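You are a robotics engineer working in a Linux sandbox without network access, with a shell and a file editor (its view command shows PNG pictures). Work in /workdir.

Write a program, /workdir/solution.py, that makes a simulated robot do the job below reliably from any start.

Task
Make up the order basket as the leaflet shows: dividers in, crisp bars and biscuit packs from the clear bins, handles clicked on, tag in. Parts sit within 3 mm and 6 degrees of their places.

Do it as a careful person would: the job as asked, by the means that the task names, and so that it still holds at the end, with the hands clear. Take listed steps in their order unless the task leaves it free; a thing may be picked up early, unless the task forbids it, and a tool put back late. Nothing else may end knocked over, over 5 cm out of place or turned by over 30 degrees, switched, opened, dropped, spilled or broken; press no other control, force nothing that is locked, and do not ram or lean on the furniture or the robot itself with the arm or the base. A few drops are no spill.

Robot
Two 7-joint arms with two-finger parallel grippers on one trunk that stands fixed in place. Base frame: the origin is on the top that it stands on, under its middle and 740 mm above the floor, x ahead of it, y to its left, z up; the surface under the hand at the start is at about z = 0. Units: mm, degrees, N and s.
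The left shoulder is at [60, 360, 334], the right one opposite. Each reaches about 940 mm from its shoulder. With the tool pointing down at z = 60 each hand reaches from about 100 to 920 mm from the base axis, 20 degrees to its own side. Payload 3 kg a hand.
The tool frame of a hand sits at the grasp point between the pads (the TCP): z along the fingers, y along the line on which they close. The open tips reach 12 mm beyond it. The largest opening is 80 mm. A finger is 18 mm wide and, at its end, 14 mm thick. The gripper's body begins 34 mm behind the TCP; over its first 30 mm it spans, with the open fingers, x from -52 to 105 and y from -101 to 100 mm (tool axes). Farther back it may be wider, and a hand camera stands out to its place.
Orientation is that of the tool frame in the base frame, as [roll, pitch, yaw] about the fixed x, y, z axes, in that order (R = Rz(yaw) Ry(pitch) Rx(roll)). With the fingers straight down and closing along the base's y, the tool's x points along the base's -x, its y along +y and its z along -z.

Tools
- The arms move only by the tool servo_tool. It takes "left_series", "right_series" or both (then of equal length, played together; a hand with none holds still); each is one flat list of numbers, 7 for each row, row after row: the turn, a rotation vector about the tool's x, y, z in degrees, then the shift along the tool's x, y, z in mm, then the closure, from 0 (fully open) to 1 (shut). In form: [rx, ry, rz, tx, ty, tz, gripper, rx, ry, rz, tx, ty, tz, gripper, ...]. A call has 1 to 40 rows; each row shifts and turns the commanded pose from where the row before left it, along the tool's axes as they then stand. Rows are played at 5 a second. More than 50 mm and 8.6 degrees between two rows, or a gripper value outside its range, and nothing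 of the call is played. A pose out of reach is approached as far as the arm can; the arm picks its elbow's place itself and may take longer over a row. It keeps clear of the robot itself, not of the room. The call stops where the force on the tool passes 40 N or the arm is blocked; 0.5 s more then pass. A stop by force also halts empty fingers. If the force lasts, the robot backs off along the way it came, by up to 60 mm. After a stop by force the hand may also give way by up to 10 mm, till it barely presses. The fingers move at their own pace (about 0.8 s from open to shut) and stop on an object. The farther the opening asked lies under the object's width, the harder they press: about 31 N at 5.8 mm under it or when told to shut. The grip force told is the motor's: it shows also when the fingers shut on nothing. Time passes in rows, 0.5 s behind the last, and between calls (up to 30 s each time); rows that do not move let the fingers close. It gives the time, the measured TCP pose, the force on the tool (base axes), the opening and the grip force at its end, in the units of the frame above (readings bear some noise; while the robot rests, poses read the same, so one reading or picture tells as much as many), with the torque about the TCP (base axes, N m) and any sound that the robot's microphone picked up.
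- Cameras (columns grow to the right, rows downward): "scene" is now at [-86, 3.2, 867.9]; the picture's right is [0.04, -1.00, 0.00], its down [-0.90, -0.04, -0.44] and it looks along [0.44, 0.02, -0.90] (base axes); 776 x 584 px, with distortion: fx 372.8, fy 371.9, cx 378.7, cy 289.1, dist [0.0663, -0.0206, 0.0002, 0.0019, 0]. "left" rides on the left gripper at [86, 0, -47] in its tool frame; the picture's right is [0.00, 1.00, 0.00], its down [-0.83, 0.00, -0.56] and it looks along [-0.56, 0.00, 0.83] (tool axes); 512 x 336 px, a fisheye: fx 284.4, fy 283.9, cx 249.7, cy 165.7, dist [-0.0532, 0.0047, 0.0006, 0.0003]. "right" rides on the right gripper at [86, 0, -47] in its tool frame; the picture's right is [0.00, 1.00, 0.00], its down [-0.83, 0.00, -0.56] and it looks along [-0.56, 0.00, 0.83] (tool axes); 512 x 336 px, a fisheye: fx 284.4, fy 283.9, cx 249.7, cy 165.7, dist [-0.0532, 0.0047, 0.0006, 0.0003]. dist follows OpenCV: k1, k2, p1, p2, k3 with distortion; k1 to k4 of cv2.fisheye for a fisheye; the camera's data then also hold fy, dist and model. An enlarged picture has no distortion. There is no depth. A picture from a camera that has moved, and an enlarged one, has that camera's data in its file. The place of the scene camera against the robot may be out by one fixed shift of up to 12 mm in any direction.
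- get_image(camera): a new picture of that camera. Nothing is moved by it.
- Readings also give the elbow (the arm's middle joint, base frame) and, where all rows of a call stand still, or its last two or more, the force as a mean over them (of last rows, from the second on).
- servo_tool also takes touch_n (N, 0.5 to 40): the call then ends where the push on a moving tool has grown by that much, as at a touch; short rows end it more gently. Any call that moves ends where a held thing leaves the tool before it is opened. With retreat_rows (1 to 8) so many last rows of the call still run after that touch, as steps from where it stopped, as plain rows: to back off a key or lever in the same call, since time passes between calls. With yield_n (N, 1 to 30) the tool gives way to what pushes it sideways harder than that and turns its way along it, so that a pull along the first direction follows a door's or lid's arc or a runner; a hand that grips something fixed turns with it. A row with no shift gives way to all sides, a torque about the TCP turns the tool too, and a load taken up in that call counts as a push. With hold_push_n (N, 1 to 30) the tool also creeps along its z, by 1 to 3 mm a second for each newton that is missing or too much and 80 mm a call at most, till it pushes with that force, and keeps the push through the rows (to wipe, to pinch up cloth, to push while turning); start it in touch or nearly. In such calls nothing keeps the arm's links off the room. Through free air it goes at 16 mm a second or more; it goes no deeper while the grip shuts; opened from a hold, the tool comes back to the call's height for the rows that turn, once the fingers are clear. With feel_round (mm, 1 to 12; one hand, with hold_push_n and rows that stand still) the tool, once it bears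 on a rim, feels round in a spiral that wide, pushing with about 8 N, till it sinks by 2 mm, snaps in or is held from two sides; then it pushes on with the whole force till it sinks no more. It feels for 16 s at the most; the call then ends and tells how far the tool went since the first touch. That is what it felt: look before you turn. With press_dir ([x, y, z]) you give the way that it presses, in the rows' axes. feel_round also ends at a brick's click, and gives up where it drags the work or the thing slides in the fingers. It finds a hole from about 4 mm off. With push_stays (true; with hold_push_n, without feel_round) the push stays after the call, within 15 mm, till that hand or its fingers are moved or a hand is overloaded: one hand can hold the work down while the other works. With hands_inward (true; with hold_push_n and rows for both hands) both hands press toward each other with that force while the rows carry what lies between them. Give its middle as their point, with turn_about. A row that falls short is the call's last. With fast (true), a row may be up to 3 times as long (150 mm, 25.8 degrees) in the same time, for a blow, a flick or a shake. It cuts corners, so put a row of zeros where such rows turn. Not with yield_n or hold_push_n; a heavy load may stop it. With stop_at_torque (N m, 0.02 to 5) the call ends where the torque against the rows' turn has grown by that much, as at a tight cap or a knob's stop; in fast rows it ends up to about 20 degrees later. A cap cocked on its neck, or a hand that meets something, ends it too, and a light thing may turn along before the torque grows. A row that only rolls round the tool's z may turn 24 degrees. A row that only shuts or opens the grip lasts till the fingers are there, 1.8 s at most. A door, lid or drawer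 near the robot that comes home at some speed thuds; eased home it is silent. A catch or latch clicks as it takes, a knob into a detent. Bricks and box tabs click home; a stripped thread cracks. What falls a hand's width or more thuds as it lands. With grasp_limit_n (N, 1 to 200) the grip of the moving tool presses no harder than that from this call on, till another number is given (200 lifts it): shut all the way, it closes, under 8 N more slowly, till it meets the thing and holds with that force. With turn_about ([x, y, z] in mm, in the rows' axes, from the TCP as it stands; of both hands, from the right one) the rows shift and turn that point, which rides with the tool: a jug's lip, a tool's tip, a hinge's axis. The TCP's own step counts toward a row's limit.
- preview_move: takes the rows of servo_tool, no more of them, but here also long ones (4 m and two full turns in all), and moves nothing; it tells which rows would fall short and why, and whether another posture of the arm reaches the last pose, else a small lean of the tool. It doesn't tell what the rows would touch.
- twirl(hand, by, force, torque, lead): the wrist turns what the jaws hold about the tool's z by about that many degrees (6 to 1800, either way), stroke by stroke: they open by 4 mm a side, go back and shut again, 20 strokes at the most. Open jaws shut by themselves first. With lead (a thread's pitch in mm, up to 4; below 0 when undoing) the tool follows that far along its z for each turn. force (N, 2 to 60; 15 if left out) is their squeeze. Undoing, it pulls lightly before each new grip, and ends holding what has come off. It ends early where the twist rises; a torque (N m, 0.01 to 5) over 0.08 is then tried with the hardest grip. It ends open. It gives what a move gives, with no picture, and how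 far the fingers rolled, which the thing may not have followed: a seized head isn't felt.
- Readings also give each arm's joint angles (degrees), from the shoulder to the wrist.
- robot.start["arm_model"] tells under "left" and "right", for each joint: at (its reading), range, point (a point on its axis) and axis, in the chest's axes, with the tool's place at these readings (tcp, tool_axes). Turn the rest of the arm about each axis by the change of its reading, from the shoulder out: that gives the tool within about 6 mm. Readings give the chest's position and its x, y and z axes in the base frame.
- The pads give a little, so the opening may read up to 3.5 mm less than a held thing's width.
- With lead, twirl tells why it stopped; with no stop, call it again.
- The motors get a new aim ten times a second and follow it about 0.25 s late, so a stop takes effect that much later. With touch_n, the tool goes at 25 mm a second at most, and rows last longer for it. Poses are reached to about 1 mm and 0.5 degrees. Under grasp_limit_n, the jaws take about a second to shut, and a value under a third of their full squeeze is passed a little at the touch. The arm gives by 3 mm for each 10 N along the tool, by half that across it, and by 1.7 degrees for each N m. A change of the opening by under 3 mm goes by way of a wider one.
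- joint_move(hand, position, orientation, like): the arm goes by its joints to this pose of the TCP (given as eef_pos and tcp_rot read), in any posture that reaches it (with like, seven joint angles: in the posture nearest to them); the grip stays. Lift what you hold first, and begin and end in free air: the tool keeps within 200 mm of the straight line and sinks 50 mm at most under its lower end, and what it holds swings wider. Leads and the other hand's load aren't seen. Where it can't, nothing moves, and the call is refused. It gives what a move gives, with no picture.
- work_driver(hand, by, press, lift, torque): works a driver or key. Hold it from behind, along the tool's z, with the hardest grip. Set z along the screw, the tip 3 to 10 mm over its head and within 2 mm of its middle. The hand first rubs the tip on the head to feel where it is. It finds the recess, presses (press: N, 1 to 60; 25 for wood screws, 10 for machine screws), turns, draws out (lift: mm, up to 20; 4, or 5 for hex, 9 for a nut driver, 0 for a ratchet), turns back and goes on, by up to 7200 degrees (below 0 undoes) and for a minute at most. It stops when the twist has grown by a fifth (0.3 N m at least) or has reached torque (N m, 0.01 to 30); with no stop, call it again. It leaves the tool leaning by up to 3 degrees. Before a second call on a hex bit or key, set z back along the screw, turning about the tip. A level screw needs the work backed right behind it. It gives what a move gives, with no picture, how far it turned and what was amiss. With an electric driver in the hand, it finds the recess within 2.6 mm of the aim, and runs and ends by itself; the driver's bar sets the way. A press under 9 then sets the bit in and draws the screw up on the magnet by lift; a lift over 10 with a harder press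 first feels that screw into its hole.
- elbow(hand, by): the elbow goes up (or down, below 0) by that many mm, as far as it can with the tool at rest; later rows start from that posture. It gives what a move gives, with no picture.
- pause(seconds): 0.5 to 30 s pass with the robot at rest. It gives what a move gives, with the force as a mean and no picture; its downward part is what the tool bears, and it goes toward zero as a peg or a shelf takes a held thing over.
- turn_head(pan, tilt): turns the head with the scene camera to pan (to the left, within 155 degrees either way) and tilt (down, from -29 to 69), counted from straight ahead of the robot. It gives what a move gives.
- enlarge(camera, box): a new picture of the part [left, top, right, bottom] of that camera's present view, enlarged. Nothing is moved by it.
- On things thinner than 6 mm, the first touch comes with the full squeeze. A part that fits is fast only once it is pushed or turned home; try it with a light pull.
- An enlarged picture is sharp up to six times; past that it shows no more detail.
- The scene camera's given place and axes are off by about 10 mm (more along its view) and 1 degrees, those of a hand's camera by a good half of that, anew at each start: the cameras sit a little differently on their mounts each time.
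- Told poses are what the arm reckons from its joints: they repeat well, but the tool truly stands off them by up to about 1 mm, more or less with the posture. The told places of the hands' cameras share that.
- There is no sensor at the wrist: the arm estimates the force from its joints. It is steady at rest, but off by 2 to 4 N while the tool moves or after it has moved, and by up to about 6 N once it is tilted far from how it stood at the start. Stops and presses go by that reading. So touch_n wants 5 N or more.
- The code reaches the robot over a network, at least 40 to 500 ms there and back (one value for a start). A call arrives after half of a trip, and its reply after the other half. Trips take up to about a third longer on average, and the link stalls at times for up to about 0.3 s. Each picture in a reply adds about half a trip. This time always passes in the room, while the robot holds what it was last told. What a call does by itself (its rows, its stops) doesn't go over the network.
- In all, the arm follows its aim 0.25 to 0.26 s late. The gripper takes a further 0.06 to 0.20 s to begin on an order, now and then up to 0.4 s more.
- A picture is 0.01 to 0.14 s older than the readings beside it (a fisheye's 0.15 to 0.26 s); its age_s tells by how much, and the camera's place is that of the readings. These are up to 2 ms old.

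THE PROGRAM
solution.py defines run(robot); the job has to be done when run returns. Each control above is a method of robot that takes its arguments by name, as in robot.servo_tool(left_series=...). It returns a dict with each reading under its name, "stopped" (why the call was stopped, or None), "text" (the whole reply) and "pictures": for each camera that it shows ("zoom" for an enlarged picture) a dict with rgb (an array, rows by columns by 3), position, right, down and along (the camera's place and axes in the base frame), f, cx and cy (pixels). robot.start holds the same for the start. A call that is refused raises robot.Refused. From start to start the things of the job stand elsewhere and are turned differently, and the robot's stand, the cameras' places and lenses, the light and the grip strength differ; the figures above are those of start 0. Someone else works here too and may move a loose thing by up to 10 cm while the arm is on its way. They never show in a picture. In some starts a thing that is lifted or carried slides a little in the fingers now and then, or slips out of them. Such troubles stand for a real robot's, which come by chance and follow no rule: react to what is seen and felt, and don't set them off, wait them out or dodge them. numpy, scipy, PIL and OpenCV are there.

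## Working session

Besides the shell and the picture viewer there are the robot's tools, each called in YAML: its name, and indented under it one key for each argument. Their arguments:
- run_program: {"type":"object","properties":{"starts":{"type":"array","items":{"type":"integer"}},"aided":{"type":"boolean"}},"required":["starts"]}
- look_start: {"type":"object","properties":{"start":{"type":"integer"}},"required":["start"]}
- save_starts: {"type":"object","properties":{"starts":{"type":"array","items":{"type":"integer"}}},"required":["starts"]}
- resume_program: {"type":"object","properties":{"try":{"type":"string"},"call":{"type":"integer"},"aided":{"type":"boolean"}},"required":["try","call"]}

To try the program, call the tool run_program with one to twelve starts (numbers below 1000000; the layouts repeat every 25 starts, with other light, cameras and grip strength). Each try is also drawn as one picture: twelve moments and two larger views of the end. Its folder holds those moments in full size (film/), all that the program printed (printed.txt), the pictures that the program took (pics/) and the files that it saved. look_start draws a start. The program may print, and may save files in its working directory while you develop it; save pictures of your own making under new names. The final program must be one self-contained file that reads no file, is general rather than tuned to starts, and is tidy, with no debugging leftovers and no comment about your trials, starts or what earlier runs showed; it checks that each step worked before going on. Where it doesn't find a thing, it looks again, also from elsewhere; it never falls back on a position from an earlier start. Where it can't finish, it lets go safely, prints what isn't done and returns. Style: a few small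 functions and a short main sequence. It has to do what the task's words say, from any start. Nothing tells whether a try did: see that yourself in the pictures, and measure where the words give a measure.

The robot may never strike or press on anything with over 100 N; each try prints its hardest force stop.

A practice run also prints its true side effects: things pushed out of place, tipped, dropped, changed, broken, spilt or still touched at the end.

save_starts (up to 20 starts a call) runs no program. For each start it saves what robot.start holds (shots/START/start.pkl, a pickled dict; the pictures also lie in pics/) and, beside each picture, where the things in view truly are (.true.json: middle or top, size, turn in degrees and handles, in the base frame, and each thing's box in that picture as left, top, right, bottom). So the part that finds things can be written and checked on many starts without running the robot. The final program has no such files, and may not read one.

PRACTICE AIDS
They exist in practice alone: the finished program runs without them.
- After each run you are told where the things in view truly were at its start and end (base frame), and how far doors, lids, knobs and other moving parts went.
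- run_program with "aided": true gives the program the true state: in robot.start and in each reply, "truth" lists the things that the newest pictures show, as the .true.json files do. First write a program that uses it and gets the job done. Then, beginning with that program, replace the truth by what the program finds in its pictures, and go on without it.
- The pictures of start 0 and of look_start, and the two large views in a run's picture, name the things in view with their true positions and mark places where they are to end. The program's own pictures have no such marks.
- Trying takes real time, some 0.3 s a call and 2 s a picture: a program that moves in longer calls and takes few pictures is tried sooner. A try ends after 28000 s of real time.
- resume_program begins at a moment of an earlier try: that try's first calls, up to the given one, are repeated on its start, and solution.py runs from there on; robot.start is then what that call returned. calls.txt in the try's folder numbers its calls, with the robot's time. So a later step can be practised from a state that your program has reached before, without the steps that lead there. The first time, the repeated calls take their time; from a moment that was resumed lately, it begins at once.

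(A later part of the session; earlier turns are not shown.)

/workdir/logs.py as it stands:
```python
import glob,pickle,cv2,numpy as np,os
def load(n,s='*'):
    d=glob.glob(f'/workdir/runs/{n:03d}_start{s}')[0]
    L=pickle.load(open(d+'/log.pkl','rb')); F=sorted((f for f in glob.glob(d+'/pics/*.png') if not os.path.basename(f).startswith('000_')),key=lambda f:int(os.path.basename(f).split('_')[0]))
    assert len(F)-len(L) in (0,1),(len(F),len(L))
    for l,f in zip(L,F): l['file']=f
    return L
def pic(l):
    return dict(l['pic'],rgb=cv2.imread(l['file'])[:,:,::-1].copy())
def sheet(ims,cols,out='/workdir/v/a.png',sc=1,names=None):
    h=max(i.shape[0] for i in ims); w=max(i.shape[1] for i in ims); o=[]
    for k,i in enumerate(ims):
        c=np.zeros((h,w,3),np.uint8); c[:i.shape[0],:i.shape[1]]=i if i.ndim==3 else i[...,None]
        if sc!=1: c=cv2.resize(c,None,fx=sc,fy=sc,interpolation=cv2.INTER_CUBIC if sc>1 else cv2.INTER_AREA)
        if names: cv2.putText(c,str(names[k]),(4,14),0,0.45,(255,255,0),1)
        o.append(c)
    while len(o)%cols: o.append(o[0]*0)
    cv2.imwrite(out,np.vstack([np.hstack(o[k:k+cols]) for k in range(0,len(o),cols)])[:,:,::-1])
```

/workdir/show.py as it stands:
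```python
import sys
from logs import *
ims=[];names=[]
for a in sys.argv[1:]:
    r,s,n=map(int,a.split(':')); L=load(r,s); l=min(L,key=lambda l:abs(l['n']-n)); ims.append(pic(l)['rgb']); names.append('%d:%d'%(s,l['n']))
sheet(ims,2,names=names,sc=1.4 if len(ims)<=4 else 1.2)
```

```bash
cd /workdir && cat src/3_arm.py src/4_move.py src/5_plan.py
```

```text
# --------------------------------------------------------------------------------------- arms

DOWN = frame(roll=180)
FULL_OPENING = 80.0
WRIST = 207.0               # behind the TCP
MAST = [block(frame(z=55), (0, 0, 55), 58), block(frame(-55, 0, 480, pitch=-7), (0, 0, 420), 40)]
SHOULDER = [block(frame(), (70, 0, 0), 86), block(frame(z=-167), (0, 0, 167), 86)]      # x along its hinge
FIXED = MAST + [floor_at(0)] + [part for y in (360, -360) for part in (
    block(frame(60, y, 167), (0, 0, 167), 68), block(frame(60, y, 334), (0, 0, 0), 90),
    block(frame(15, y, 10), (85, 60, 10), 35))]
TRAVEL_HEIGHT = 200.0


def balls(radius, xs, ys, zs):
    return [(*centre, radius) for centre in product(xs, ys, zs)]


PALM = np.array(balls(10, (-8, 8), np.linspace(-91, 91, 24), (-44,))
                + balls(21, (0,), np.linspace(-81, 81, 10), (-64, -92))
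                + balls(32, (0,), (-50, 0, 50), (-92,)) + balls(20, (0,), (-80, 72), (-130,))
                + balls(6, (-46, -36), (-11, 0, 11), (-49, -63, -77))
                + balls(19, (91,), (0,), (-65,)) + balls(10, (45,), (0,), (-84,))
                + balls(10, (62,), (0,), (-77,)) + balls(48, (0,), (0,), (-135, -165)))


@lru_cache(None)
def hand_balls(opening):
    """The hand as balls (x, y, z, radius) in the tool's frame."""
    section = [(out, z) for z, outs in ((7.5, (4.5, 10)), (1.5, (4.5, 12)), (-4.5, (5, 14)), (-10.5, (9, 16)),
                                        (-17, (13, 19)), (-23, (15, 21)), (-29, (15, 22))) for out in outs]
    fingers = [(x, side * (opening / 2 + out), z, 4.5) for side, x, (out, z) in product((-1, 1), (-5, 5), section)]
    return np.vstack([PALM, fingers])


def load_balls(kind, in_hand):
    """A held part as balls in the tool's frame."""
    found = kind_balls(kind)
    return np.c_[carry(in_hand, found[:, :3]), found[:, 3]]


def hand_clearance(poses, shape, blocks):
    return clearance(carry(np.asarray(poses), shape[:, :3]), shape[:, 3], blocks)


class Linkage:
    """An arm's kinematics, and the search for postures and for ways between them."""

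    LINK_RADII = np.array([70, 75, 85, 70, 62, 55, 52, 52, 55, 50])

    def __init__(self, start, side):
        model = start["arm_model"][side]
        self.zero = np.array(model["at"])
        self.low, self.high = np.array(model["range"]).T
        self.points = np.array(model["point"]) + start["chest position"]
        self.axes = np.array(model["axis"]) / norm(model["axis"], axis=1)[:, None]
        self.twists = np.zeros((7, 1, 4, 4))
        self.twists[:, 0, :3, :3] = np.cross(np.eye(3), self.axes[:, None])
        self.twists[:, 0, :3, 3] = np.cross(self.points, self.axes)
        self.tool = told_pose(start, side)
        other_y = -self.points[0, 1]
        self.others = MAST + [block(frame(60, other_y, 334), (70, 0, 0), 98),
                              block(frame(60, other_y, 350), (0, 0, 350), 104)]
        self.easy = np.array([0, 0, 0, 120, 0, 50, -20.0])
        spread = np.random.default_rng(0).uniform(-1, 1, (30, 7))
        self.seeds = self.easy + spread * [110, 40, 110, 45, 160, 60, 150]

    def chain(self, q):
        """For postures (n, 7): a point on each joint's axis, the axes and the tool's pose."""
        angles = np.radians(q - self.zero).T[..., None, None]
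        moved = np.eye(4) + np.sin(angles) * self.twists + (1 - np.cos(angles)) * (self.twists @ self.twists)
        for joint in range(1, 7):
            moved[joint] = moved[joint - 1] @ moved[joint]
        points = np.einsum("jnab,jb->nja", moved[..., :3, :3], self.points) + moved[..., :3, 3].swapaxes(0, 1)
        return points, np.einsum("jnab,jb->nja", moved[..., :3, :3], self.axes), moved[6] @ self.tool

    def links(self, q):
        """Balls along the arm from the shoulder to the wrist, the shoulder's pose and the tool's."""
        points, axes, tool = self.chain(q)
        shoulder, elbow, wrist = points[:, 1], points[:, 3], points[:, 4]
        flange = tool[:, :3, 3] - WRIST * tool[:, :3, 2]
        along = [shoulder + t * (points[:, 2] - shoulder) for t in (0.45, 0.8)]
        along += [elbow + t * (wrist - elbow) for t in (0, 0.28, 0.55, 0.85)]
        along += [wrist - 75 * axes[:, 5], wrist + 65 * axes[:, 5], flange, flange - 45 * tool[:, :3, 2]]
        swung = [frame(*self.points[0], np.degrees(np.arctan2(y, x))) for x, y, _ in axes[:, 1]]
        return np.stack(along, 1), np.array(swung), tool

    def room_left(self, q, shape, blocks):
        """How far the arm with this hand keeps from the blocks, and from where it would be too near the robot."""
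        centres, swung, tool = self.links(q)
        far_end = np.concatenate([centres[:, 5:], carry(tool, PALM[:, :3])], 1)
        radii = np.r_[self.LINK_RADII[5:], PALM[:, 3]]
        return np.minimum.reduce([
            clearance(centres, self.LINK_RADII, blocks + self.others + [floor_at(0)]),
            hand_clearance(tool, shape, blocks + FIXED), clearance(far_end, radii, self.others),
            clearance(carry(inv(swung), far_end), radii, SHOULDER)])

    def solve(self, q, pose, steps, ease):
        """Postures near q that reach the pose, eased away from the joints' limits, and their miss."""
        for step in range(steps):
            points, axes, tool = self.chain(q)
            miss = np.c_[(pose[:3, 3] - tool[:, :3, 3]) / 250,
                         Rotation.from_matrix(pose[:3, :3] @ tool[:, :3, :3].swapaxes(1, 2)).as_rotvec()]
            jac = np.concatenate([np.cross(axes, tool[:, None, :3, 3] - points) / 250, axes], 2)
            weight = np.clip(np.minimum(q - self.low, self.high - q) / 10, 0.1, 1)[:, :, None]
            back = weight * jac @ inv(jac.swapaxes(1, 2) @ (weight * jac) + 3e-4 * np.eye(6))
            wish = (np.exp((self.low - q) / 10) - np.exp((q - self.high) / 10)
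                    + (self.easy - q) * [6, 0, 6, 0, 6, 0, 1] / 1e4) * ease * (step < steps - 4)
            miss_left = miss - np.einsum("nji,nj->ni", jac, wish)
            change = np.degrees(wish + np.einsum("nji,ni->nj", back, miss_left))
            change /= np.maximum(1, np.abs(change).max(1) / 25)[:, None]
            q = np.clip(q + change, self.low, self.high)
        return q, norm(miss, axis=1) * 250

    def posture(self, poses, blocks, now, spare=0):
        """The best posture at the end of a row of poses that the arm can follow: (posture, cost, pose) or None.

        The last poses, as many as are spare, may be left out at a cost.
        """
        q, strain, best = np.vstack([now, self.seeds]), 0.0, None
        for index, pose in enumerate(poses):
            if norm(pose[:3, 3] - WRIST * pose[:3, 2] - self.points[0]) > 795:
                break
            before, left_out = q, len(poses) - 1 - index
            q, miss = self.solve(q, pose, 9 if index else 32, 0.15 if index else 0.5)
            margin = np.minimum(q - self.low, self.high - q).min(1)
            strain = np.maximum(strain, np.interp(margin, (1, 2.5, 12), (9, 2.4, 0)) + np.maximum(0, 50 - q[:, 3]) / 15)
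            good = (miss < 1.5) & (margin > 1) & (q[:, 5] < 125) & (q[:, 3] > 32)
            good &= (np.abs(q - before).max(1) < 40) | (index == 0)
            q, strain = q[good], strain[good]
            room = self.room_left(q, PALM[-2:], blocks) if len(q) else strain
            q, strain = q[room > 8], np.maximum(strain, (25 - room) / 6)[room > 8]
            if not len(q):
                break
            cost = strain + np.abs(q - self.easy) @ [0.5, 0, 2, 0, 4, 0, 0.5] / 400 + 1.5 * left_out
            choice = np.argmin(cost + np.abs(q - now).max(1) / 200)
            if left_out <= spare and (not best or cost[choice] < best[1]):
                best = q[choice], cost[choice], pose
        return best

    def route(self, start, goal, shape, blocks):
        """Postures that lead from start to goal in clear straight moves of the joints, high over the table."""
        ends = np.array([start, goal])
        tools = self.chain(ends)[2]
        blocks = blocks + [floor_at(min(150, (carry(tools, shape[:, :3])[..., 2] - shape[:, 3]).min() - 25))]
        at_ends = self.room_left(ends, shape, blocks)

        def clear(*stops):
            line = np.vstack([np.linspace(a, b, 4 + int(np.abs(b - a).max() / 5)) for a, b in zip(stops, stops[1:])])
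            away = norm(self.chain(line)[2][:, None, :3, 3] - tools[:, :3, 3], axis=2)
            return np.all(self.room_left(line, shape, blocks) > (at_ends - 4 + away / 8).min(1).clip(None, 20))

        def lifted(q, by):
            return self.solve(q[None], raised(self.chain(q[None])[2][0], by), 15, 0.2)[0][0]

        ways = [[]] + [[lifted((start + goal) / 2, by)] for by in (80, 160, 260)]
        ways += [[lifted(start, by), lifted(goal, by)] for by in (80, 180)]
        rng = np.random.default_rng(0)
        for spread in np.linspace(5, 40, 200):
            shift = rng.normal(0, spread, 7) - [0, spread / 2, 0, spread, 0, 0, 0]
            ways.append([np.clip(start + t * (goal - start) + shift, self.low + 6, self.high - 6)
                         for t in ((0.2, 0.8), (0, 1))[len(ways) % 2]])
        for way in ways:
            if at_ends[1] > -2 and clear(start, *way, goal):
                return way + [goal]
        raise Trouble("no clear way for the arm")


def told_pose(reading, side):
    roll, pitch, yaw = reading[side + "_tcp_rot"]
    return frame(*reading[side + "_eef_pos"], yaw, pitch, roll)


LOOKOUTS = [np.array([swing, 0, 0, 100, 0, 112, 0.0]) for swing in (60, 15, -35, -90)]
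PARKED = LOOKOUTS[-1]
MOST_ROWS = 40


class Arm:
    """One arm: its latest readings, what it holds and its moves."""

    def __init__(self, robot, side):
        self.robot, self.side = robot, side
        self.linkage = Linkage(robot.start, side)
        self.aim = told_pose(robot.start, side)
        self.asked_opening = FULL_OPENING
        self.held, self.in_hand, self.hold = None, None, None
        self.way_back, self.first_opening, self.failed_puts = None, None, 0
        self.camera_fix, self.clicks = np.eye(4), 0
        self.note(robot.start)

    def note(self, reply):
        """Takes over the readings of a reply, and tells whether the move went to its end."""
        self.pose = told_pose(reply, self.side)
        self.joints = np.array(reply[self.side + "_joint angles"])
        self.opening = reply[self.side + "_opening"]
        self.force = np.array(reply[self.side + "_wrist_force"])
        self.reply = reply
        self.clicks += any(sound in (reply.get("heard") or "") for sound in ("snap", "click"))
        arrived = not reply["stopped"] and gap(self.pose, self.aim) < 5
        if not arrived:
            self.aim = self.pose
        return arrived

    def play(self, rows, **options):
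        closure = 1 - self.asked_opening / FULL_OPENING
        series = [float(value) for row in rows for value in (*row, closure)]
        try:
            return self.note(self.robot.servo_tool(**{self.side + "_series": series}, **options))
        except self.robot.Refused as refusal:
            self.aim = self.pose
            raise Trouble("the move was refused: %s" % refusal)

    def move(self, *poses, speed=150, **options):
        """Goes in straight lines through the poses; False if it was stopped on the way."""
        rows = []
        for pose in poses:
            turn, shift = turn_between(self.aim, pose), pose[:3, 3] - self.aim[:3, 3]
            count = min(int(max(norm(shift), 5 * norm(turn)) / speed * 5) + 1, MOST_ROWS // len(poses))
            for index in range(count):
                axes = self.aim[:3, :3] @ Rotation.from_rotvec(turn * index / count, degrees=True).as_matrix()
                rows.append([*turn / count, *shift @ axes / count])
            self.aim = pose
        return self.play(rows, **options)

    def go(self, *poses, **options):
        if not self.move(*poses, **options):
            raise Trouble("the arm was stopped: %s" % (self.reply["stopped"] or "out of reach"))

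    def grip(self, opening, **options):
        self.asked_opening = min(opening, FULL_OPENING)
        self.play([np.zeros(6)], **options)

    def shape(self):
        hand = hand_balls(self.opening)
        return np.vstack([hand, load_balls(self.held.kind, self.in_hand)]) if self.held else hand

    def blocks(self):
        centres, _, tool = self.linkage.links(self.joints[None])
        hand = block(tool[0] @ frame(25, 0, -80), (80, 100, 95), 25)
        return [hand] + [block(frame(*centre), (0, 0, 0), radius + 25)
                         for centre, radius in zip(centres[0], Linkage.LINK_RADII)]

    def travel(self, posture, blocks, pose=None):
        """Goes by the joints to a posture."""
        stops = [self.joints] + self.linkage.route(self.joints, posture, self.shape(), blocks)
        steps = np.vstack([np.linspace(a, b, int(np.abs(b - a)[:6].max() / 65) + 2)[1:]
                           for a, b in zip(stops, stops[1:])])
        for step in steps[:-1]:
            self.swing(step)
        self.swing(posture, pose)

    def swing(self, posture, pose=None, halvings=2):
        """One move by the joints; if the robot finds no way for it, it is made in halves."""
        pose = self.linkage.chain(posture[None])[2][0] if pose is None else pose
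        angles = Rotation.from_matrix(pose[:3, :3]).as_euler("xyz", degrees=True)
        try:
            reply = self.robot.joint_move(hand=self.side, position=pose[:3, 3].tolist(),
                                          orientation=angles.tolist(), like=posture.tolist())
        except self.robot.Refused as refusal:
            if not halvings:
                raise Trouble("the move was refused: %s" % refusal)
            self.swing((self.joints + posture) / 2, None, halvings - 1)
            return self.swing(posture, pose, halvings - 1)
        self.aim = pose
        if not self.note(reply):
            raise Trouble("the arm was stopped: %s" % reply["stopped"])

    def park(self, blocks):
        if np.abs(self.joints - PARKED).max() > 15:
            self.travel(PARKED, blocks)

    def look(self):
        picture = self.robot.get_image(camera=self.side)["pictures"][self.side]
        return View(picture, self.camera_fix, self.pose, self.opening)

    def look_at(self, point, turn, distance, blocks):
        """A view of a point from above, or None; turn swings the hand round it, from the shoulder's side."""
        back = np.degrees(np.arctan2(*(self.linkage.points[0] - point)[1::-1]))
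        for slant in (-14, -34, 0, -44):
            pose = frame(*point, back + turn) @ DOWN @ frame(pitch=slant) @ frame(z=-distance, yaw=90) @ inv(CAMERA)
            found = self.linkage.posture([pose], blocks, self.joints)
            if found and found[1] < 2 and self.linkage.room_left(found[0][None], self.shape(), blocks) > 20:
                self.travel(found[0], blocks, pose)
                return self.look()


# ----------------------------------------------------------------------------------- planning

@dataclass(eq=False)
class Hold:
    """How a part sits in the fingers."""
    grip: np.ndarray            # the tool in the part's frame, before it is pitched
    pitch: float
    width: float
    cost: float

    def tool(self, skew=0.0, roll=0.0):
        return self.grip @ frame(yaw=skew, roll=roll) @ frame(pitch=self.pitch)


@dataclass(eq=False)
class Way:
    """A way of the hand down and up again."""
    low: np.ndarray
    clear: np.ndarray           # straight above low
    tops: list                  # where it may begin and end, high enough to travel
    opening: float
    cost: float

    def hover(self, arm, blocks):
        """The posture, its cost and the pose at which an arm begins the way, or None."""
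        found = (arm.linkage.posture([self.low, (self.low + self.clear) / 2, *np.linspace(self.clear, top, 4)],
                                     blocks, arm.joints, spare=2) for top in self.tops)
        return min(filter(None, found), key=lambda entry: entry[1], default=None)

    def shunned_cost(self, shunned):
        """shunned are poses of the tool at which something has failed."""
        return 3 * sum(gap(self.low, pose) < 15 and norm(turn_between(self.low, pose)) < 12 for pose in shunned)


@dataclass
class Plan:
    arm: Arm
    grasp: tuple                # the thing, its hold, and the flip, skew and roll of the hand at the pick
    way: Way
    cost: float


def holds(kind):
    grips = [(frame(x, 0, z), KINDS[kind].width, cost) for x, z, cost in KINDS[kind].grips]
    if kind in PACKS:
        grips.append((frame(z=23, yaw=90), 73, 2.5))
    return [Hold(grip @ DOWN, pitch, width, cost + abs(pitch) / 15 + (pitch < 0))
            for grip, width, cost in grips for pitch in (0, 15, 30, 45, -15, -30)]


def attitudes(kind):
    """How a part may be held over its place, as (turn, tilt, lean): a bar may tilt and a pack may lean."""
    return list(product((0, 180), range(-30, 31, 6) if kind == "bar" else (0,),
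                        (0, 15, -15, 25, -25) if kind in PACKS else (0,)))


def from_shoulder(pose):
    """The level step from the nearer shoulder to a pose."""
    return pose[:2, 3] - (60, np.copysign(360, pose[1, 3]))


def way_up(low, opening, rise, hanging, blocks, margin=2.0):
    """The way straight up by the rise, then back along the tool till what hangs below can travel.

    Close to a shoulder, where the arm cannot fold enough, the way may also slant outward or the hand lean inward.
    """
    clear, shape, blocks = raised(low, rise), hand_balls(opening), blocks + FIXED
    if hand_clearance(low, shape, blocks) <= margin:
        return None
    top = clear @ frame(z=max(TRAVEL_HEIGHT + hanging - clear[2, 3], 20) / clear[2, 2])
    wrist = from_shoulder(top @ frame(z=-WRIST))
    tops, outward = [top], frame(*top[:3, 3], np.degrees(np.arctan2(wrist[1], wrist[0])))
    if norm(wrist) < 230:
        tops.append(outward @ frame(min(260 - norm(wrist), 90)) @ inv(outward) @ top)
    elif norm(wrist) < 315:
        tops.append(outward @ frame(z=-30, pitch=-25) @ inv(outward) @ top)
    rooms = [hand_clearance(np.vstack([np.linspace(low, clear, 4), np.linspace(clear, top, 6)[1:]]), shape, blocks).min()
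             for top in tops]
    if rooms[0] > margin:
        tops = [top for top, room in zip(tops, rooms) if room > min(rooms[0] - 0.5, 7)]
        return Way(low, clear, tops, opening, max(0, 7 - rooms[0]) / 3)


def way_to_pick(thing, hold, flip, skew, roll, blocks):
    """The way to set the open fingers round a part; where it is tight, one of them keeps closer to the part."""
    across, best = np.radians(abs(skew)), None
    opening = round(min(FULL_OPENING, hold.width / np.cos(across) + 18 * np.tan(across) + 10 + abs(roll) / 3))
    low = thing.pose @ frame(yaw=flip) @ hold.tool(skew, roll)
    if hand_clearance(low, hand_balls(hold.width), blocks) < 0:
        return None
    for aside in (0, 2.5, -2.5) if hold.width < 70 and not KINDS[thing.kind].stands else (0,):
        way = (not best or best.cost > 0.8) and way_up(low @ frame(y=aside), opening, 35, hold.grip[2, 3], blocks)
        if way:
            way.cost += abs(aside) / 6
            best = way if not best or way.cost < best.cost else best
    return best


def way_to_put(kind, tool, width, place, attitude, blocks):
    """The way to bring a part as deep into its place as there is room for the tool, given in its frame.

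    Plates and handles go all the way in. The fingers do not fit beside bars and packs, so these are
    let go just above their places, a bar with its far end dipped into its lane. A bar that falls
    slews back toward its upper end, so it is held a little ahead where there is room.
    """
    (turn, tilt, lean), opening = attitude, min(FULL_OPENING, width + 8)
    if np.sign(tilt) * tool[0, 3] > 10:
        return None
    middle, slope = KINDS[kind].solids[0][0][2], np.radians(abs(tilt))
    resting = frame(z=BAR_FOOT * np.sin(slope) + middle * np.cos(slope), pitch=tilt, roll=lean) @ frame(z=-middle)
    stages = sorted(product(range(0, 1 if KINDS[kind].stands else 66, 2), (0, 3, 6) if tilt else (0,)), key=sum)
    lows = place @ frame(yaw=turn) @ [frame(np.clip(fall - 2, 0, 16) * tilt / 45 - back * np.sign(tilt), 0, fall)
                                      for fall, back in stages] @ resting @ tool
    for index in np.flatnonzero(hand_clearance(lows, hand_balls(opening), blocks) > 2)[:9]:
        (fall, back), low = stages[index], lows[index]
        foot = place[2, 3] + fall
        way = way_up(low, opening, max(15, SOCKET_TOP + 15 - foot), low[2, 3] - foot, blocks)
        if way:
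            way.cost *= KINDS[kind].stands
            way.cost += abs(tilt) / 10 + abs(lean) / 5 + back / 6 + fall / (3 if kind == "bar" else 12)
            return way


def plan_carry(arms, things, place, obstacles, shunned):
    """The best arm, thing, hold and ways to bring one of these like things to the place, or None.

    obstacles(thing) gives the blocks of everything else; arms maps each arm to the cost of using it.
    """
    kind, blocks = things[0].kind, {thing: obstacles(thing) for thing in things}
    postures, picks, best = {}, {}, None

    def strain(arm, way, thing):
        if (arm, way) not in postures:
            postures[arm, way] = way.hover(arm, blocks[thing])
        return postures[arm, way][1] if postures[arm, way] else np.inf

    options = []
    for hold, attitude in product(holds(kind), attitudes(kind)):
        put = way_to_put(kind, hold.tool(), hold.width, place, attitude, blocks[things[0]])
        skews = (0, 15, -15, 30, -30) if not KINDS[kind].stands and hold.width < 70 else (0,)
        rolls = (0,) if KINDS[kind].stands else (0, 10, -10, 20, -20)
        flips = attitude[:1] if kind == "tag" else (0, 180)
        cost = put and hold.cost + put.cost + put.shunned_cost(shunned)
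        options += [(cost + abs(skew) / 8 + abs(roll) / 4, put, (thing, hold, flip, skew, roll))
                    for thing, flip, skew, roll in product(things, flips, skews, rolls) if put]
    for cost, put, grasp in sorted(options, key=lambda option: option[0]):
        thing, hold = grasp[:2]
        if best and (cost > best.cost - 0.8 or len(postures) > 300):
            break
        if grasp not in picks:
            picks[grasp] = way_to_pick(*grasp, blocks[thing])
        for arm, total in arms.items() if picks[grasp] else ():
            total += cost + picks[grasp].cost + picks[grasp].shunned_cost(shunned)
            for way in (put, picks[grasp]):
                total += strain(arm, way, thing) if total < (best.cost if best else np.inf) else 0
            if total < (best.cost if best else np.inf):
                best = Plan(arm, grasp, picks[grasp], total)
    return best


def best_way(arms, ways, blocks, shunned):
    """Of ways, each with a tag, the cheapest that an arm can follow: (arm, way, tag) or None."""
    best, least = None, np.inf
    ways = [(way.cost + way.shunned_cost(shunned), way, tag) for way, tag in ways if way]
    for (cost, way, tag), (arm, arm_cost) in product(sorted(ways, key=lambda entry: entry[0]), arms.items()):
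        found = cost + arm_cost < least - (1.5 if len(ways) > 10 else 0) and way.hover(arm, blocks)
        if found and cost + arm_cost + found[1] < least:
            best, least = (arm, way, tag), cost + arm_cost + found[1]
    return best


def freer_places(thing, blocks, least_gain):
    """Places close by at which the hand has more room round a bar or pack, as Things, the best first."""
    tools = np.array([frame(yaw=flip) @ hold.tool()
                      for hold, flip in product(holds(thing.kind), (0, 180)) if hold.cost < 2.5])
    hand, blocks, found = hand_balls(KINDS[thing.kind].width + 10), blocks + FIXED, []

    def ease(pose):
        room = hand_clearance(pose @ tools, hand, blocks).clip(-8, 8).mean()
        return room + min(norm(from_shoulder(pose)), 260) / 25 - gap(pose, thing.pose) / 40

    for along, across in list(product((0, 18, -18, 36, -36), (0, 14, -14, 26, -26)))[1:]:
        pose = thing.pose @ frame(along, across)
        room = hand_clearance(raised(np.linspace(thing.pose, pose, 6), 8), kind_balls(thing.kind), blocks)
        if room.min() > min(room[0] - 0.5, 4) and room[-1] > 4:
            found.append((ease(pose) - ease(thing.pose), pose))
    return [Thing(thing.kind, pose) for gain, pose in sorted(found, key=lambda entry: -entry[0]) if gain > least_gain]


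def ways_to_draw(thing, place, blocks, leans):
    """Ways to set the shut fingertips on a bar or pack, each with the tool's pose on the part."""
    top = 2 * KINDS[thing.kind].solids[0][0][2]
    spots = product((0, 17, -17, 34, -34), (0, 4, -4, 8, -8)) if thing.kind == "bar" else product(
        (0, 8, -8), (0, 7, -7, 14, -14))
    for (along, aside), (pitch, roll) in product(spots, leans):
        tip = DOWN @ frame(pitch=pitch, roll=roll) @ frame(9 * np.sign(pitch), -7 * np.sign(roll), -12)
        tools = [frame(along, aside, top, yaw) for yaw in range(0, 360, 20)] @ tip
        for tool, room in zip(tools, hand_clearance(place @ tools, hand_balls(0), blocks)):
            way = room > 1 and way_up(thing.pose @ tool, 0, 25, top, blocks, margin=1)
            if way:
                way.cost += np.hypot(pitch, roll) / 15 + abs(along) / 60 + abs(aside) / 8 + max(0, 7 - room) / 5
                way.cost -= gap(way.low, place @ tool) / 3
                yield way, tool
```

```bash
cd /workdir && rm -f v/a.png && OMP_NUM_THREADS=1 python3 show.py 43:1113:70 43:1113:82 43:1109:358 43:1109:366 && ls v/a.png
```

```text
v/a.png
```

View /workdir/v/a.png

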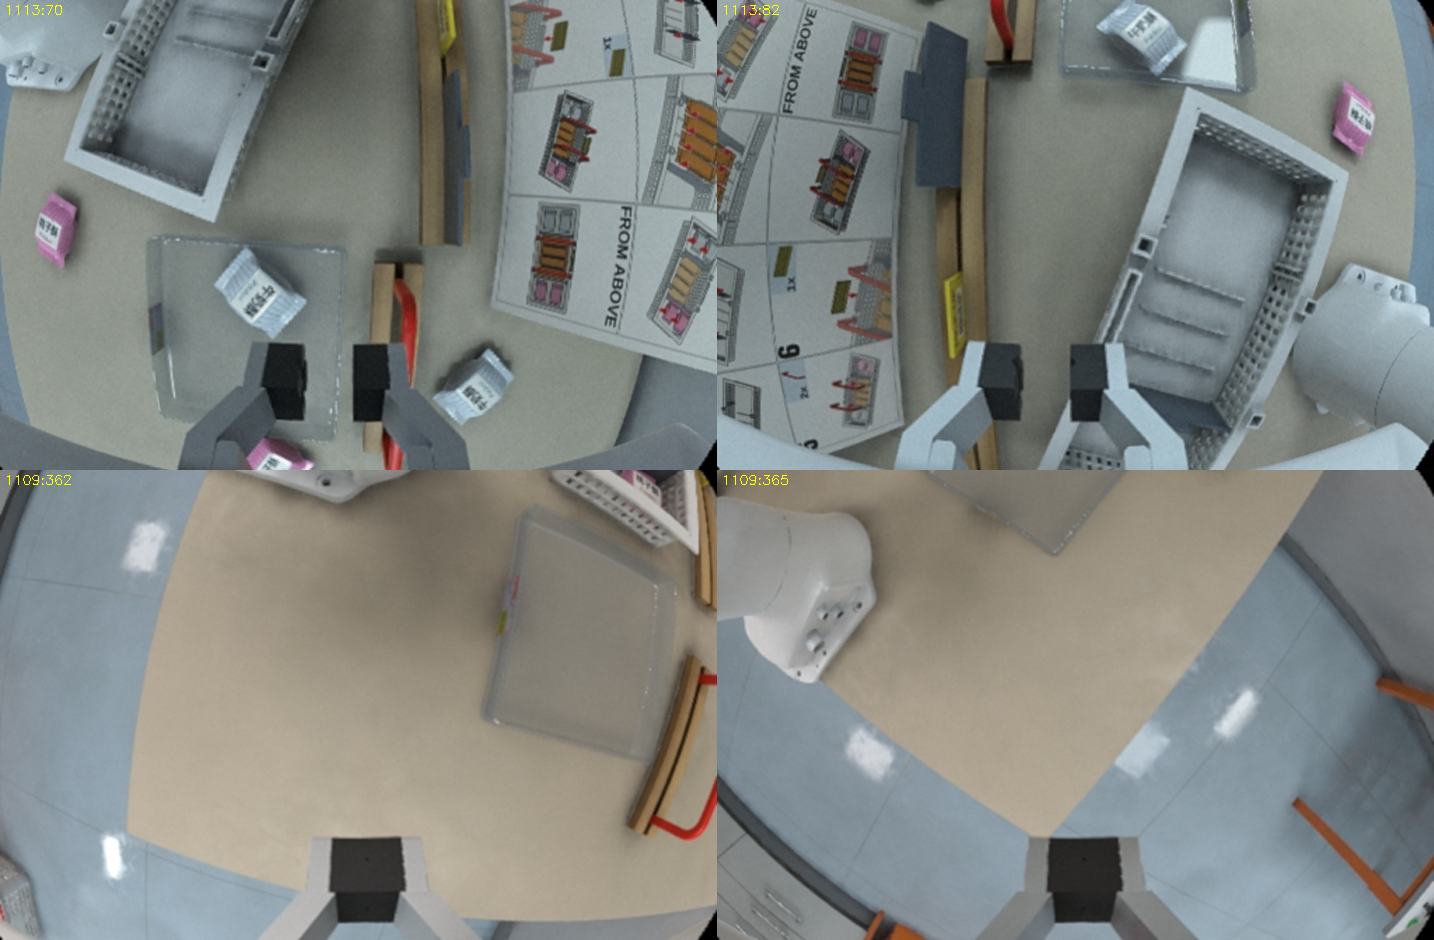

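```bash
cd /workdir && for d in runs/0[2-4]*_start*; do f=$d/trace.txt; [ -f $f ] || continue; if grep -q "left the tool" $f; then n=$(grep -n "left the tool" $f | head -1 | cut -d: -f1); k=$(head -$n $f | grep PICK | tail -1 | awk '{print $4}'); echo "$d $k $(grep -c "'stopped'.*left the tool" $f) $(sed -n ${n}p $f | cut -c1-32) | $(grep 'Step score' $f | cut -c12-34)"; fi; done; ls -d runs/0[2-4]*_start* | wc -l; ls -d runs/0[3-4]*_start* | wc -l
```

```text
runs/023_start138 handle 1    [414 servo_tool t=797] {'stop | 
runs/028_start310 tag 1    [467 servo_tool t=932] {'stop | 
runs/032_start601 divider 1    [98 servo_tool t=235] {'stopp | OK 2.5 mm 2 deg | d:0.9
runs/033_start700 tag 1    [476 servo_tool t=1119] {'sto | OK 2.5 mm 2 deg | d:0.5
runs/033_start721 divider 1    [82 servo_tool t=193] {'stopp | BAD 391.8 mm 80 deg | d
runs/036_start801 divider 1    [76 servo_tool t=176] {'stopp | BAD 366.1 mm 90 deg | d
runs/036_start823 milk 1    [293 servo_tool t=805] {'stop | OK 1.8 mm 1 deg | d:1.3
runs/037_start910 handle 1    [438 servo_tool t=1090] {'sto | OK 1.7 mm 4 deg | d:0.9
runs/043_start1109 peach 1    [357 joint_move t=906] {'stop | BAD 357.8 mm 86 deg | d
runs/043_start1113 divider 1    [76 servo_tool t=164] {'stopp | BAD 401.9 mm 72 deg | d
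138
102
```

```bash
cd /workdir && cat logs.py state.py | head -120; cat mkresume.py; cat devsrc/trace.py | head -120
```

```text
import glob,pickle,cv2,numpy as np,os
def load(n,s='*'):
    d=glob.glob(f'/workdir/runs/{n:03d}_start{s}')[0]
    L=pickle.load(open(d+'/log.pkl','rb')); F=sorted((f for f in glob.glob(d+'/pics/*.png') if not os.path.basename(f).startswith('000_')),key=lambda f:int(os.path.basename(f).split('_')[0]))
    assert len(F)-len(L) in (0,1),(len(F),len(L))
    for l,f in zip(L,F): l['file']=f
    return L
def pic(l):
    return dict(l['pic'],rgb=cv2.imread(l['file'])[:,:,::-1].copy())
def sheet(ims,cols,out='/workdir/v/a.png',sc=1,names=None):
    h=max(i.shape[0] for i in ims); w=max(i.shape[1] for i in ims); o=[]
    for k,i in enumerate(ims):
        c=np.zeros((h,w,3),np.uint8); c[:i.shape[0],:i.shape[1]]=i if i.ndim==3 else i[...,None]
        if sc!=1: c=cv2.resize(c,None,fx=sc,fy=sc,interpolation=cv2.INTER_CUBIC if sc>1 else cv2.INTER_AREA)
        if names: cv2.putText(c,str(names[k]),(4,14),0,0.45,(255,255,0),1)
        o.append(c)
    while len(o)%cols: o.append(o[0]*0)
    cv2.imwrite(out,np.vstack([np.hstack(o[k:k+cols]) for k in range(0,len(o),cols)])[:,:,::-1])
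from vlib import *
def state(r,s,n):
    L=load(r,s); l=min(L,key=lambda l:abs(l['n']-n)); ex=l['extra']
    st=pickle.load(open('shots/0/start.pkl','rb')) if not os.path.exists(f'shots/{s}/start.pkl') else pickle.load(open(f'shots/{s}/start.pkl','rb'))
    class Rb: start=st
    job=Job(Rb); T=job.table; placed=list(ex['placed'].values())
    for k,p in ex['things']:
        t=Thing(k,p.copy(),1)
        if k=='basket': T.basket=t
        elif k=='leaflet': T.leaflet=t
        elif not any(np.allclose(p,q) for q in placed): T.loose.append(t)
    T.placed={k:Thing(ORDER[k][0],p.copy()) for k,p in ex['placed'].items()}
    for a in job.arms:
        a.joints=np.array(l['read'][a.side+'_joint angles'])
        if a.side==l['name']: job.arm=a
    return job,l
# python3 mkresume.py run start call [extra python for job]
import sys,subprocess
from state import *
r,s,n=map(int,sys.argv[1:4]); extra=sys.argv[4] if len(sys.argv)>4 else 'pass'
L=load(r,s); l=max((l for l in L if l['n']<=n),key=lambda l:l['n']); ex=l['extra']
st=pickle.load(open('shots/0/start.pkl','rb'))
st={k:(np.array(v).tolist() if k!='arm_model' else v) for k,v in st.items() if k=='arm_model' or k.startswith(('left_','right_','chest'))}; st['stopped']=None
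fix={x['name']:x['extra']['fix'].tolist() for x in L if x['n']<=n and not np.allclose(x['extra']['fix'],np.eye(4))}
placed={k:p.tolist() for k,p in ex['placed'].items()}
things=[(k,p.tolist()) for k,p in ex['things'] if not any(np.allclose(p,q) for q in placed.values())]
open('devsrc/resume.py','w').write(f'''
def run(robot):
    now=robot.start; robot.start={st!r}
    job=Job(robot); T=job.table
    for a in job.arms: a.aim=told_pose(now,a.side); a.note(dict(now,stopped=None)); a.asked_opening=a.opening; a.camera_fix=np.array({fix!r}.get(a.side,np.eye(4)))
    job.workers=[a for a in job.arms if a.side in {list(fix)!r}]; job.arm=[a for a in job.arms if a.side=={l['name']!r}][0]
    for k,p in {things!r}:
        t=Thing(k,np.array(p),1)
        if k=='basket': T.basket=t
        elif k=='leaflet': T.leaflet=t
        else: T.loose.append(t)
    T.placed={{k:Thing(ORDER[k][0],np.array(p)) for k,p in {placed!r}.items()}}
    arm=job.arm
    {extra}
    job.leave(); print('Step done',sorted(job.done))
''')
subprocess.run('python3 build.py src/[0-9]_*.py truthlib.py devsrc/resume.py devsrc/trace.py devsrc/spy.py',shell=True)


# development tracing
def _truth(kind):
    return [(true_thing(t),t) for t in (SPY.truth or []) if true_thing(t) and true_thing(t).kind==kind]
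def _err(kind,pose):
    h=max(m[2]+k[2] for m,k in KINDS[kind].solids)/2 if kind!='leaflet' else 0
    c=carry(pose,np.array([[0,0,h]]))[0]; T=_truth(kind)
    if not T: return 'no truth'
    th,t=min(T,key=lambda a:norm(np.subtract(a[1]['centre'],c)))
    tc=np.array(t['centre']) if kind!='leaflet' else th.pose[:3,3]
    e=pose[:3,:3].T@(c-tc)
    return '(%.1f %.1f %.1f y%.1f t%d)'%(*e,(heading(pose)-heading(th.pose)+90)%180-90,t['tilt'])
def _wrap(cls,name,before=None,after=None):
    f=getattr(cls,name)
    def g(self,*a,**k):
        if before: before(self,*a,**k)
        r=f(self,*a,**k)
        if after: after(self,r,*a,**k)
        return r
    setattr(cls,name,g)
JOB=[None]
def _look(arm):
    import sys
    fr=sys._getframe(2); names=[]
    while fr and len(names)<3:
        if fr.f_code.co_name not in('g','<dictcomp>'): names.append(fr.f_code.co_name)
        fr=fr.f_back
    t=JOB[0].table; SPY.tag='<'.join(names)
    SPY.extra=dict(things=[(x.kind,x.pose.copy()) for x in t.things()],placed={k:v.pose.copy() for k,v in t.placed.items()},held=(arm.held.kind,arm.in_hand.copy()) if arm.held else None,aim=arm.aim.copy(),fix=arm.camera_fix.copy())
_wrap(Arm,'look',_look)
_wrap(Job,'__init__',after=lambda s,r,robot:JOB.__setitem__(0,s))
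def _stock(s,r,views):
    say('stock',[a.side for a in s.workers],' '.join('%s(%.0f,%.0f)%.2f'%(t.kind[:3]+'B'*(t.kind in BINS),*t.pose[:2,3],t.votes) for t in s.table.bystanders+s.table.things()))
_wrap(Job,'take_stock',after=_stock)
_wrap(Job,'measure_camera',after=lambda s,r,arm:say('camera',arm.side,len(r),arm.camera_fix[:3,3]))
_wrap(Job,'pick',lambda s,p:say('PICK',p.grasp[0].kind,p.grasp[0].pose[:2,3],p.arm.side,'cost',float(p.cost),p.grasp[1].grip[[0,2],3],p.grasp[1].pitch,p.grasp[1].width,p.grasp[2:]),lambda s,r,p:say('  picked',p.arm.first_opening,p.arm.opening))
_sight=sight; LAST={}
def sight(view,thing,*a,**k):
    r=_sight(view,thing,*a,**k); LAST[thing.kind]='%.2f/%.2f/%.2f'%(r.shown,r.support,r.firmness); return r
_sn=sight_near
def sight_near(view,thing,*a,**k):
    r=_sn(view,thing,*a,**k)
    if r: LAST[thing.kind]='%.2f/%.2f/%.2f'%(r.shown,r.support,r.firmness)
    return r
def _lined(s,r,arm,step,turn):
    d=frame(yaw=0)@arm.hold.tool()@arm.in_hand
    say('  lined: held',LAST.get(arm.held.kind),_err(arm.held.kind,arm.aim@arm.in_hand),'slid',d[:3,3],'pitch %.1f'%np.degrees(np.arcsin(-d[2,0])),'basket',LAST.get('basket'),_err('basket',s.table.basket.pose),'fall %.0f tilt %.0f cam %s'%(carry(r.low@arm.in_hand,np.array([[41,0,0],[-41,0,0]]))[:,2].min()-s.table.place(step)[2,3],np.degrees(np.arccos(min(1,(r.low@arm.in_hand)[2,2]))),'%d/%d'%(turn[0],np.sign(-arm.hold.grip[0,3]))))
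_wrap(Job,'line_up',after=_lined)
_wrap(Job,'lower',after=lambda s,r,arm,low,a,b:KINDS[arm.held.kind].stands and say('  lowered',r,(a,b),arm.pose[:3,3]-low[:3,3],arm.force))
def _meas(s,r,view,step,search=False):
    s=JOB[0]; t=s.table.placed[step]; e=inv(s.table.place(step))@t.pose
    say('  measured',t.kind,r,LAST.get(t.kind),e[:3,3],'yaw %.1f'%heading(e),'vs truth',_err(t.kind,t.pose),'basket',LAST.get('basket'),_err('basket',s.table.basket.pose))
_wrap(Table,'measure',after=_meas)
def _drawn(s,low,*a):
    e=inv(s.table.basket.pose)@low; say('  drawn',s.arm.side[0],e[:2,3].round(),'yaw %.0f lean %.0f'%(heading(e),np.degrees(np.arccos(min(1,-e[2,2])))),'dz %.1f'%(s.arm.touch[2,3]-low[2,3]))
_wrap(Job,'draw',after=_drawn)
def _moved(s,r,*a,**k):
    if k.get('touch_n')==6: s.touch=s.pose
_wrap(Arm,'move',after=_moved)

def _rel(step):
    T=JOB[0].table; kind=ORDER[step][0]; B=_truth('basket'); P=_truth(kind)
    if not B or not P: return ''
    b=B[0][0].pose
    if norm(turn_between(b,T.basket.pose))>90: b=b@frame(yaw=180)
    pl=b@ORDER[step][1]; th=min(P,key=lambda a:gap(a[0].pose,pl))[0]; e=inv(pl)@th.pose
    return 'true(%.1f %.1f y%.0f)'%(*e[:2,3],(heading(e)+90)%180-90)
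def _insp(s,r,steps):
    for k,v in r.items(): say('  inspected',k,np.array(v)[:,[0,1,3]] if v else None,_rel(k))
_wrap(Job,'inspect',after=_insp)
_wrap(Job,'put_back',lambda s,arm:say('PUT BACK'))
_wrap(Job,'hover',after=lambda s,r,arm,way,*a:gap(r,way.tops[0])>5 and say('  low hover',r[2,3],'slant',float(norm((r-way.low)[:2,3])),arm.joints.round()))

_wrap(Job,'make_room',lambda s,step,t,c:LAST.__setitem__('room',t.pose[:2,3].copy()),lambda s,r,step,t,c:r and say('ROOM',t.kind,LAST['room'],'cost',float(c),'to',t.pose[:2,3]))
def _bins(s,r,thing,view):
    say('  seen',_err(thing.kind,thing.pose))
_wrap(Job,'confirm',after=_bins)

def _score():
    from scipy.optimize import least_squares
    T=JOB[0].table
    if not SPY.truth or not T.basket: return
    x,y=T.basket.pose[:2,3]; seen={}
    SPY.r.turn_head(pan=float(np.degrees(np.arctan2(y,x+86))),tilt=55.0)
    truth=SPY.r.get_image(camera='scene')['truth']
    th=[(true_thing(t),t) for t in truth if true_thing(t)]
    B=[t for k,t in th if k.kind=='basket'][0]; b=np.array([*B['centre'][:2],B['yaw']],float)
    def errs(b,kind):
        out=[]
        for k,P in ORDER:
            if k!=kind: continue
            pl=frame(b[0],b[1],0,b[2])@P; c=[(a,t) for a,t in th if a.kind==k]
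            if not c: out.append([99,99,99,99,99]); continue
            a,t=min(c,key=lambda e:gap(e[0].pose,pl)); e=inv(pl)@a.pose
            out.append([*e[:3,3],(heading(e)+90)%180-90,t['tilt']])
        return np.array(out)
    f=least_squares(lambda x:np.r_[(x-b)/0.29,errs(x,'handle')[:,:2].ravel().clip(-3,3)/0.5,errs(x,'tag')[:,:2].ravel().clip(-3,3)/0.7,errs(x,'divider')[:,0].clip(-3,3)/0.8],b).x
    E={k:errs(f,k) for k in ('divider','bar','milk','peach','handle','tag')}; A=np.vstack(list(E.values()))
    w,wt=norm(A[:,:3],axis=1).max(),np.abs(A[:,3:]).max()
    print('Step score %s %.1f mm %.0f deg |'%('OK' if w<=3 and wt<=6 else 'BAD',w,wt),' '.join(k[0]+':'+'/'.join('%.1f'%x for x in norm(e[:,:3],axis=1)) for k,e in E.items()))
    print('errors',{k:e[:,:4].round(1).tolist() for k,e in E.items()})
_run0=run
def run(robot):
    _run0(robot); _score()
```

```bash
cd /workdir && for r in 033_start721 036_start801 032_start601 033_start700 037_start910 023_start138 028_start310; do echo == $r; n=$(grep -n "left the tool" runs/$r/trace.txt | head -1 | cut -d: -f1); sed -n "$((n-3)),$((n+4))p" runs/$r/trace.txt | cut -c1-150; done; ls runs/033_start721 runs/033_start721/film; rm -f v/a.png; OMP_NUM_THREADS=1 python3 show.py 33:721:77 33:721:90 36:801:70 36:801:83
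```

```text
== 033_start721
[79 t=185]   lined: held 0.59/0.81/0.78 (0.9 0.6 20.0 y0.0 t4) slid [0.0, 0.0, -0.9] pitch 0.0 basket 0.75/0.85/0.82 (-1.4 0.3 0.0 y-0.1 t0) fall -0 t
   [81 servo_tool t=190] {'stopped': 'stopped in row 7 (right hand): TOUCH'}
[81 t=190]   lowered False (0, 0) [-9.1, -0.1, 66.2] [0.8, -1.8, 1.1]
   [82 servo_tool t=193] {'stopped': 'stopped in row 7 (right hand): the held thing left the tool'}
Step 2: the arm was stopped: stopped in row 7 (right hand): the held thing left the tool; the commanded pose is now the measured one
[84 t=194]   measured divider True 0.98/0.89/0.66 [0.0, 0.0, 0.0] yaw -0.0 vs truth (-4.0 0.3 -29.0 y-0.0 t29) basket 1.00/0.77/0.73 (-1.4 -0.2 0.0 y-
[84 t=194] PICK bar [165.7, -38.9] right cost 9.5 [45.0, 30.0] 0 30 (180, 0, 0)
[89 t=217]   bin [187.6, -123.1] -75.9 [([188.0, -123.0], -76.0)]
== 036_start801
[60 t=114] stock ['right', 'left'] pos(262,702)0.36 boa(477,786)0.34 bas(279,114)0.00 lea(564,44)0.24 han(478,460)1.36 han(457,-255)1.31 bar(298,402)1
[60 t=114] PICK divider [479.1, 250.0] right cost 1.0 [0.0, 62.0] 0 4 (0, 0, 0)
[70 t=165]   seen (-0.6 -0.4 0.0 y-0.2 t0)
   [76 servo_tool t=176] {'stopped': 'stopped in row 6 (right hand): the held thing left the tool', 'heard': 'thud'}
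Step 1: the arm was stopped: stopped in row 6 (right hand): the held thing left the tool; the commanded pose is now the measured one
[77 t=177] PICK divider [496.0, -19.0] right cost 1.3 [0.0, 62.0] 0 4 (0, 0, 0)
[81 t=183]   seen (-0.2 -0.3 0.0 y-0.3 t0)
[87 t=194]   picked 3.3 3.3
== 032_start601
[87 t=213]   measured divider True 0.96/0.80/0.61 [0.0, 0.0, 0.0] yaw 0.0 vs truth (-0.5 -1.0 0.0 y0.6 t0) basket 0.99/0.71/0.60 (1.0 1.3 0.0 y0.6 t0)
[87 t=213] PICK divider [495.4, -19.8] right cost 0.4 [0.0, 62.0] 0 4 (0, 0, 0)
[92 t=225]   seen (0.2 0.2 0.0 y-0.1 t0)
   [98 servo_tool t=235] {'stopped': 'stopped in row 1 (right hand): the held thing left the tool'}
Step 2: the arm was stopped: stopped in row 1 (right hand): the held thing left the tool; the commanded pose is now the measured one
[99 t=238] PICK divider [497.2, -18.2] left cost 1.0 [0.0, 62.0] 0 4 (180, 0, 0)
[107 t=259]   seen (1.8 -0.6 0.0 y-0.3 t0)
[113 t=272]   picked 3.7
== 033_start700
[464 t=1098]   measured handle True 0.99/0.97/0.81 [0.0, -0.0, 0.0] yaw -0.0 vs truth (-0.7 -0.7 0.0 y-0.4 t0) basket 0.91/0.83/0.77 (0.7 -0.2 0.0 y0.
[464 t=1098] PICK tag [484.4, 70.2] left cost 0.3 [6.0, 47.0] 0 4 (180, 0, 0)
[470 t=1109]   seen (1.0 -0.1 0.0 y-0.3 t0)
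   [476 servo_tool t=1119] {'stopped': 'stopped in row 6 (left hand): the held thing left the tool'}
Step 13: the arm was stopped: stopped in row 6 (left hand): the held thing left the tool; the commanded pose is now the measured one
[477 t=1120] PICK tag [486.0, 62.0] right cost 1.5 [6.0, 47.0] 0 4 (0, 0, 0)
[485 t=1135]   seen (-0.8 0.0 0.0 y0.5 t0)
[491 t=1145]   picked 3.7
== 037_start910
[428 t=1070]   inspected 9 [[0.4, -0.6, -2.9], [-0.5, -1.1, -2.7]] true(-0.5 -0.1 y-1)
[428 t=1070] PICK handle [456.3, -255.5] right cost 0.4 [16.0, 87.0] 0 10 (0, 0, 0)
[432 t=1079]   seen (-1.0 0.1 0.0 y0.3 t0)
   [438 servo_tool t=1090] {'stopped': 'stopped in row 1 (right hand): the held thing left the tool'}
Step 11: the arm was stopped: stopped in row 1 (right hand): the held thing left the tool; the commanded pose is now the measured one
[439 t=1092] PICK handle [456.1, -255.0] right cost 1.4 [16.0, 87.0] 0 10 (180, 0, 0)
[443 t=1100]   seen (0.7 0.2 0.0 y0.5 t0)
[449 t=1112]   picked 9.4 9.4
== 023_start138
[406 t=787]   seen (0.9 -0.1 0.0 y-0.3 t0)
   [409 servo_tool t=792] {'stopped': 'stopped in row 8 (right hand): TOUCH'}
   [411 servo_tool t=794] {'stopped': 'stopped in row 3 (right hand): TOUCH'}
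   [414 servo_tool t=797] {'stopped': 'stopped in row 2 (right hand): the held thing left the tool'}
Step 12: the arm was stopped: stopped in row 2 (right hand): the held thing left the tool; the commanded pose is now the measured one
[415 t=799] PICK handle [450.9, -727.9] right cost 4.9 [16.0, 87.0] 45 10 (180, 0, 0)
[421 t=808]   seen (-2.1 3.1 -6.0 y1.4 t5)
   [424 servo_tool t=813] {'stopped': 'stopped in row 6 (right hand): TOUCH'}
== 028_start310
[455 t=914]   measured handle True 0.98/0.98/0.86 [0.0, 0.0, 0.0] yaw 0.0 vs truth (0.5 -1.0 0.0 y0.4 t0) basket 0.93/0.80/0.77 (1.3 0.2 0.0 y0.4 t0)
[455 t=914] PICK tag [505.6, 117.9] left cost 0.3 [6.0, 47.0] 0 4 (180, 0, 0)
[461 t=924]   seen (1.7 0.6 0.0 y0.2 t0)
   [467 servo_tool t=932] {'stopped': 'stopped in row 3 (left hand): the held thing left the tool'}
Step 13: the arm was stopped: stopped in row 3 (left hand): the held thing left the tool; the commanded pose is now the measured one
[468 t=934] PICK tag [509.5, 113.3] right cost 1.3 [6.0, 47.0] 0 4 (0, 0, 0)
[476 t=948]   seen (-0.4 1.4 0.0 y1.0 t0)
[482 t=958]   picked 3.4
runs/033_start721:
calls.txt
film
film.png
log.pkl
pics
printed.txt
solution.py
trace.txt

runs/033_start721/film:
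00_0s.png
01_23s.png
02_66s.png
03_122s.png
04_156s.png
05_236s.png
06_312s.png
07_454s.png
08_571s.png
09_724s.png
10_1016s.png
11_1017s.png
```

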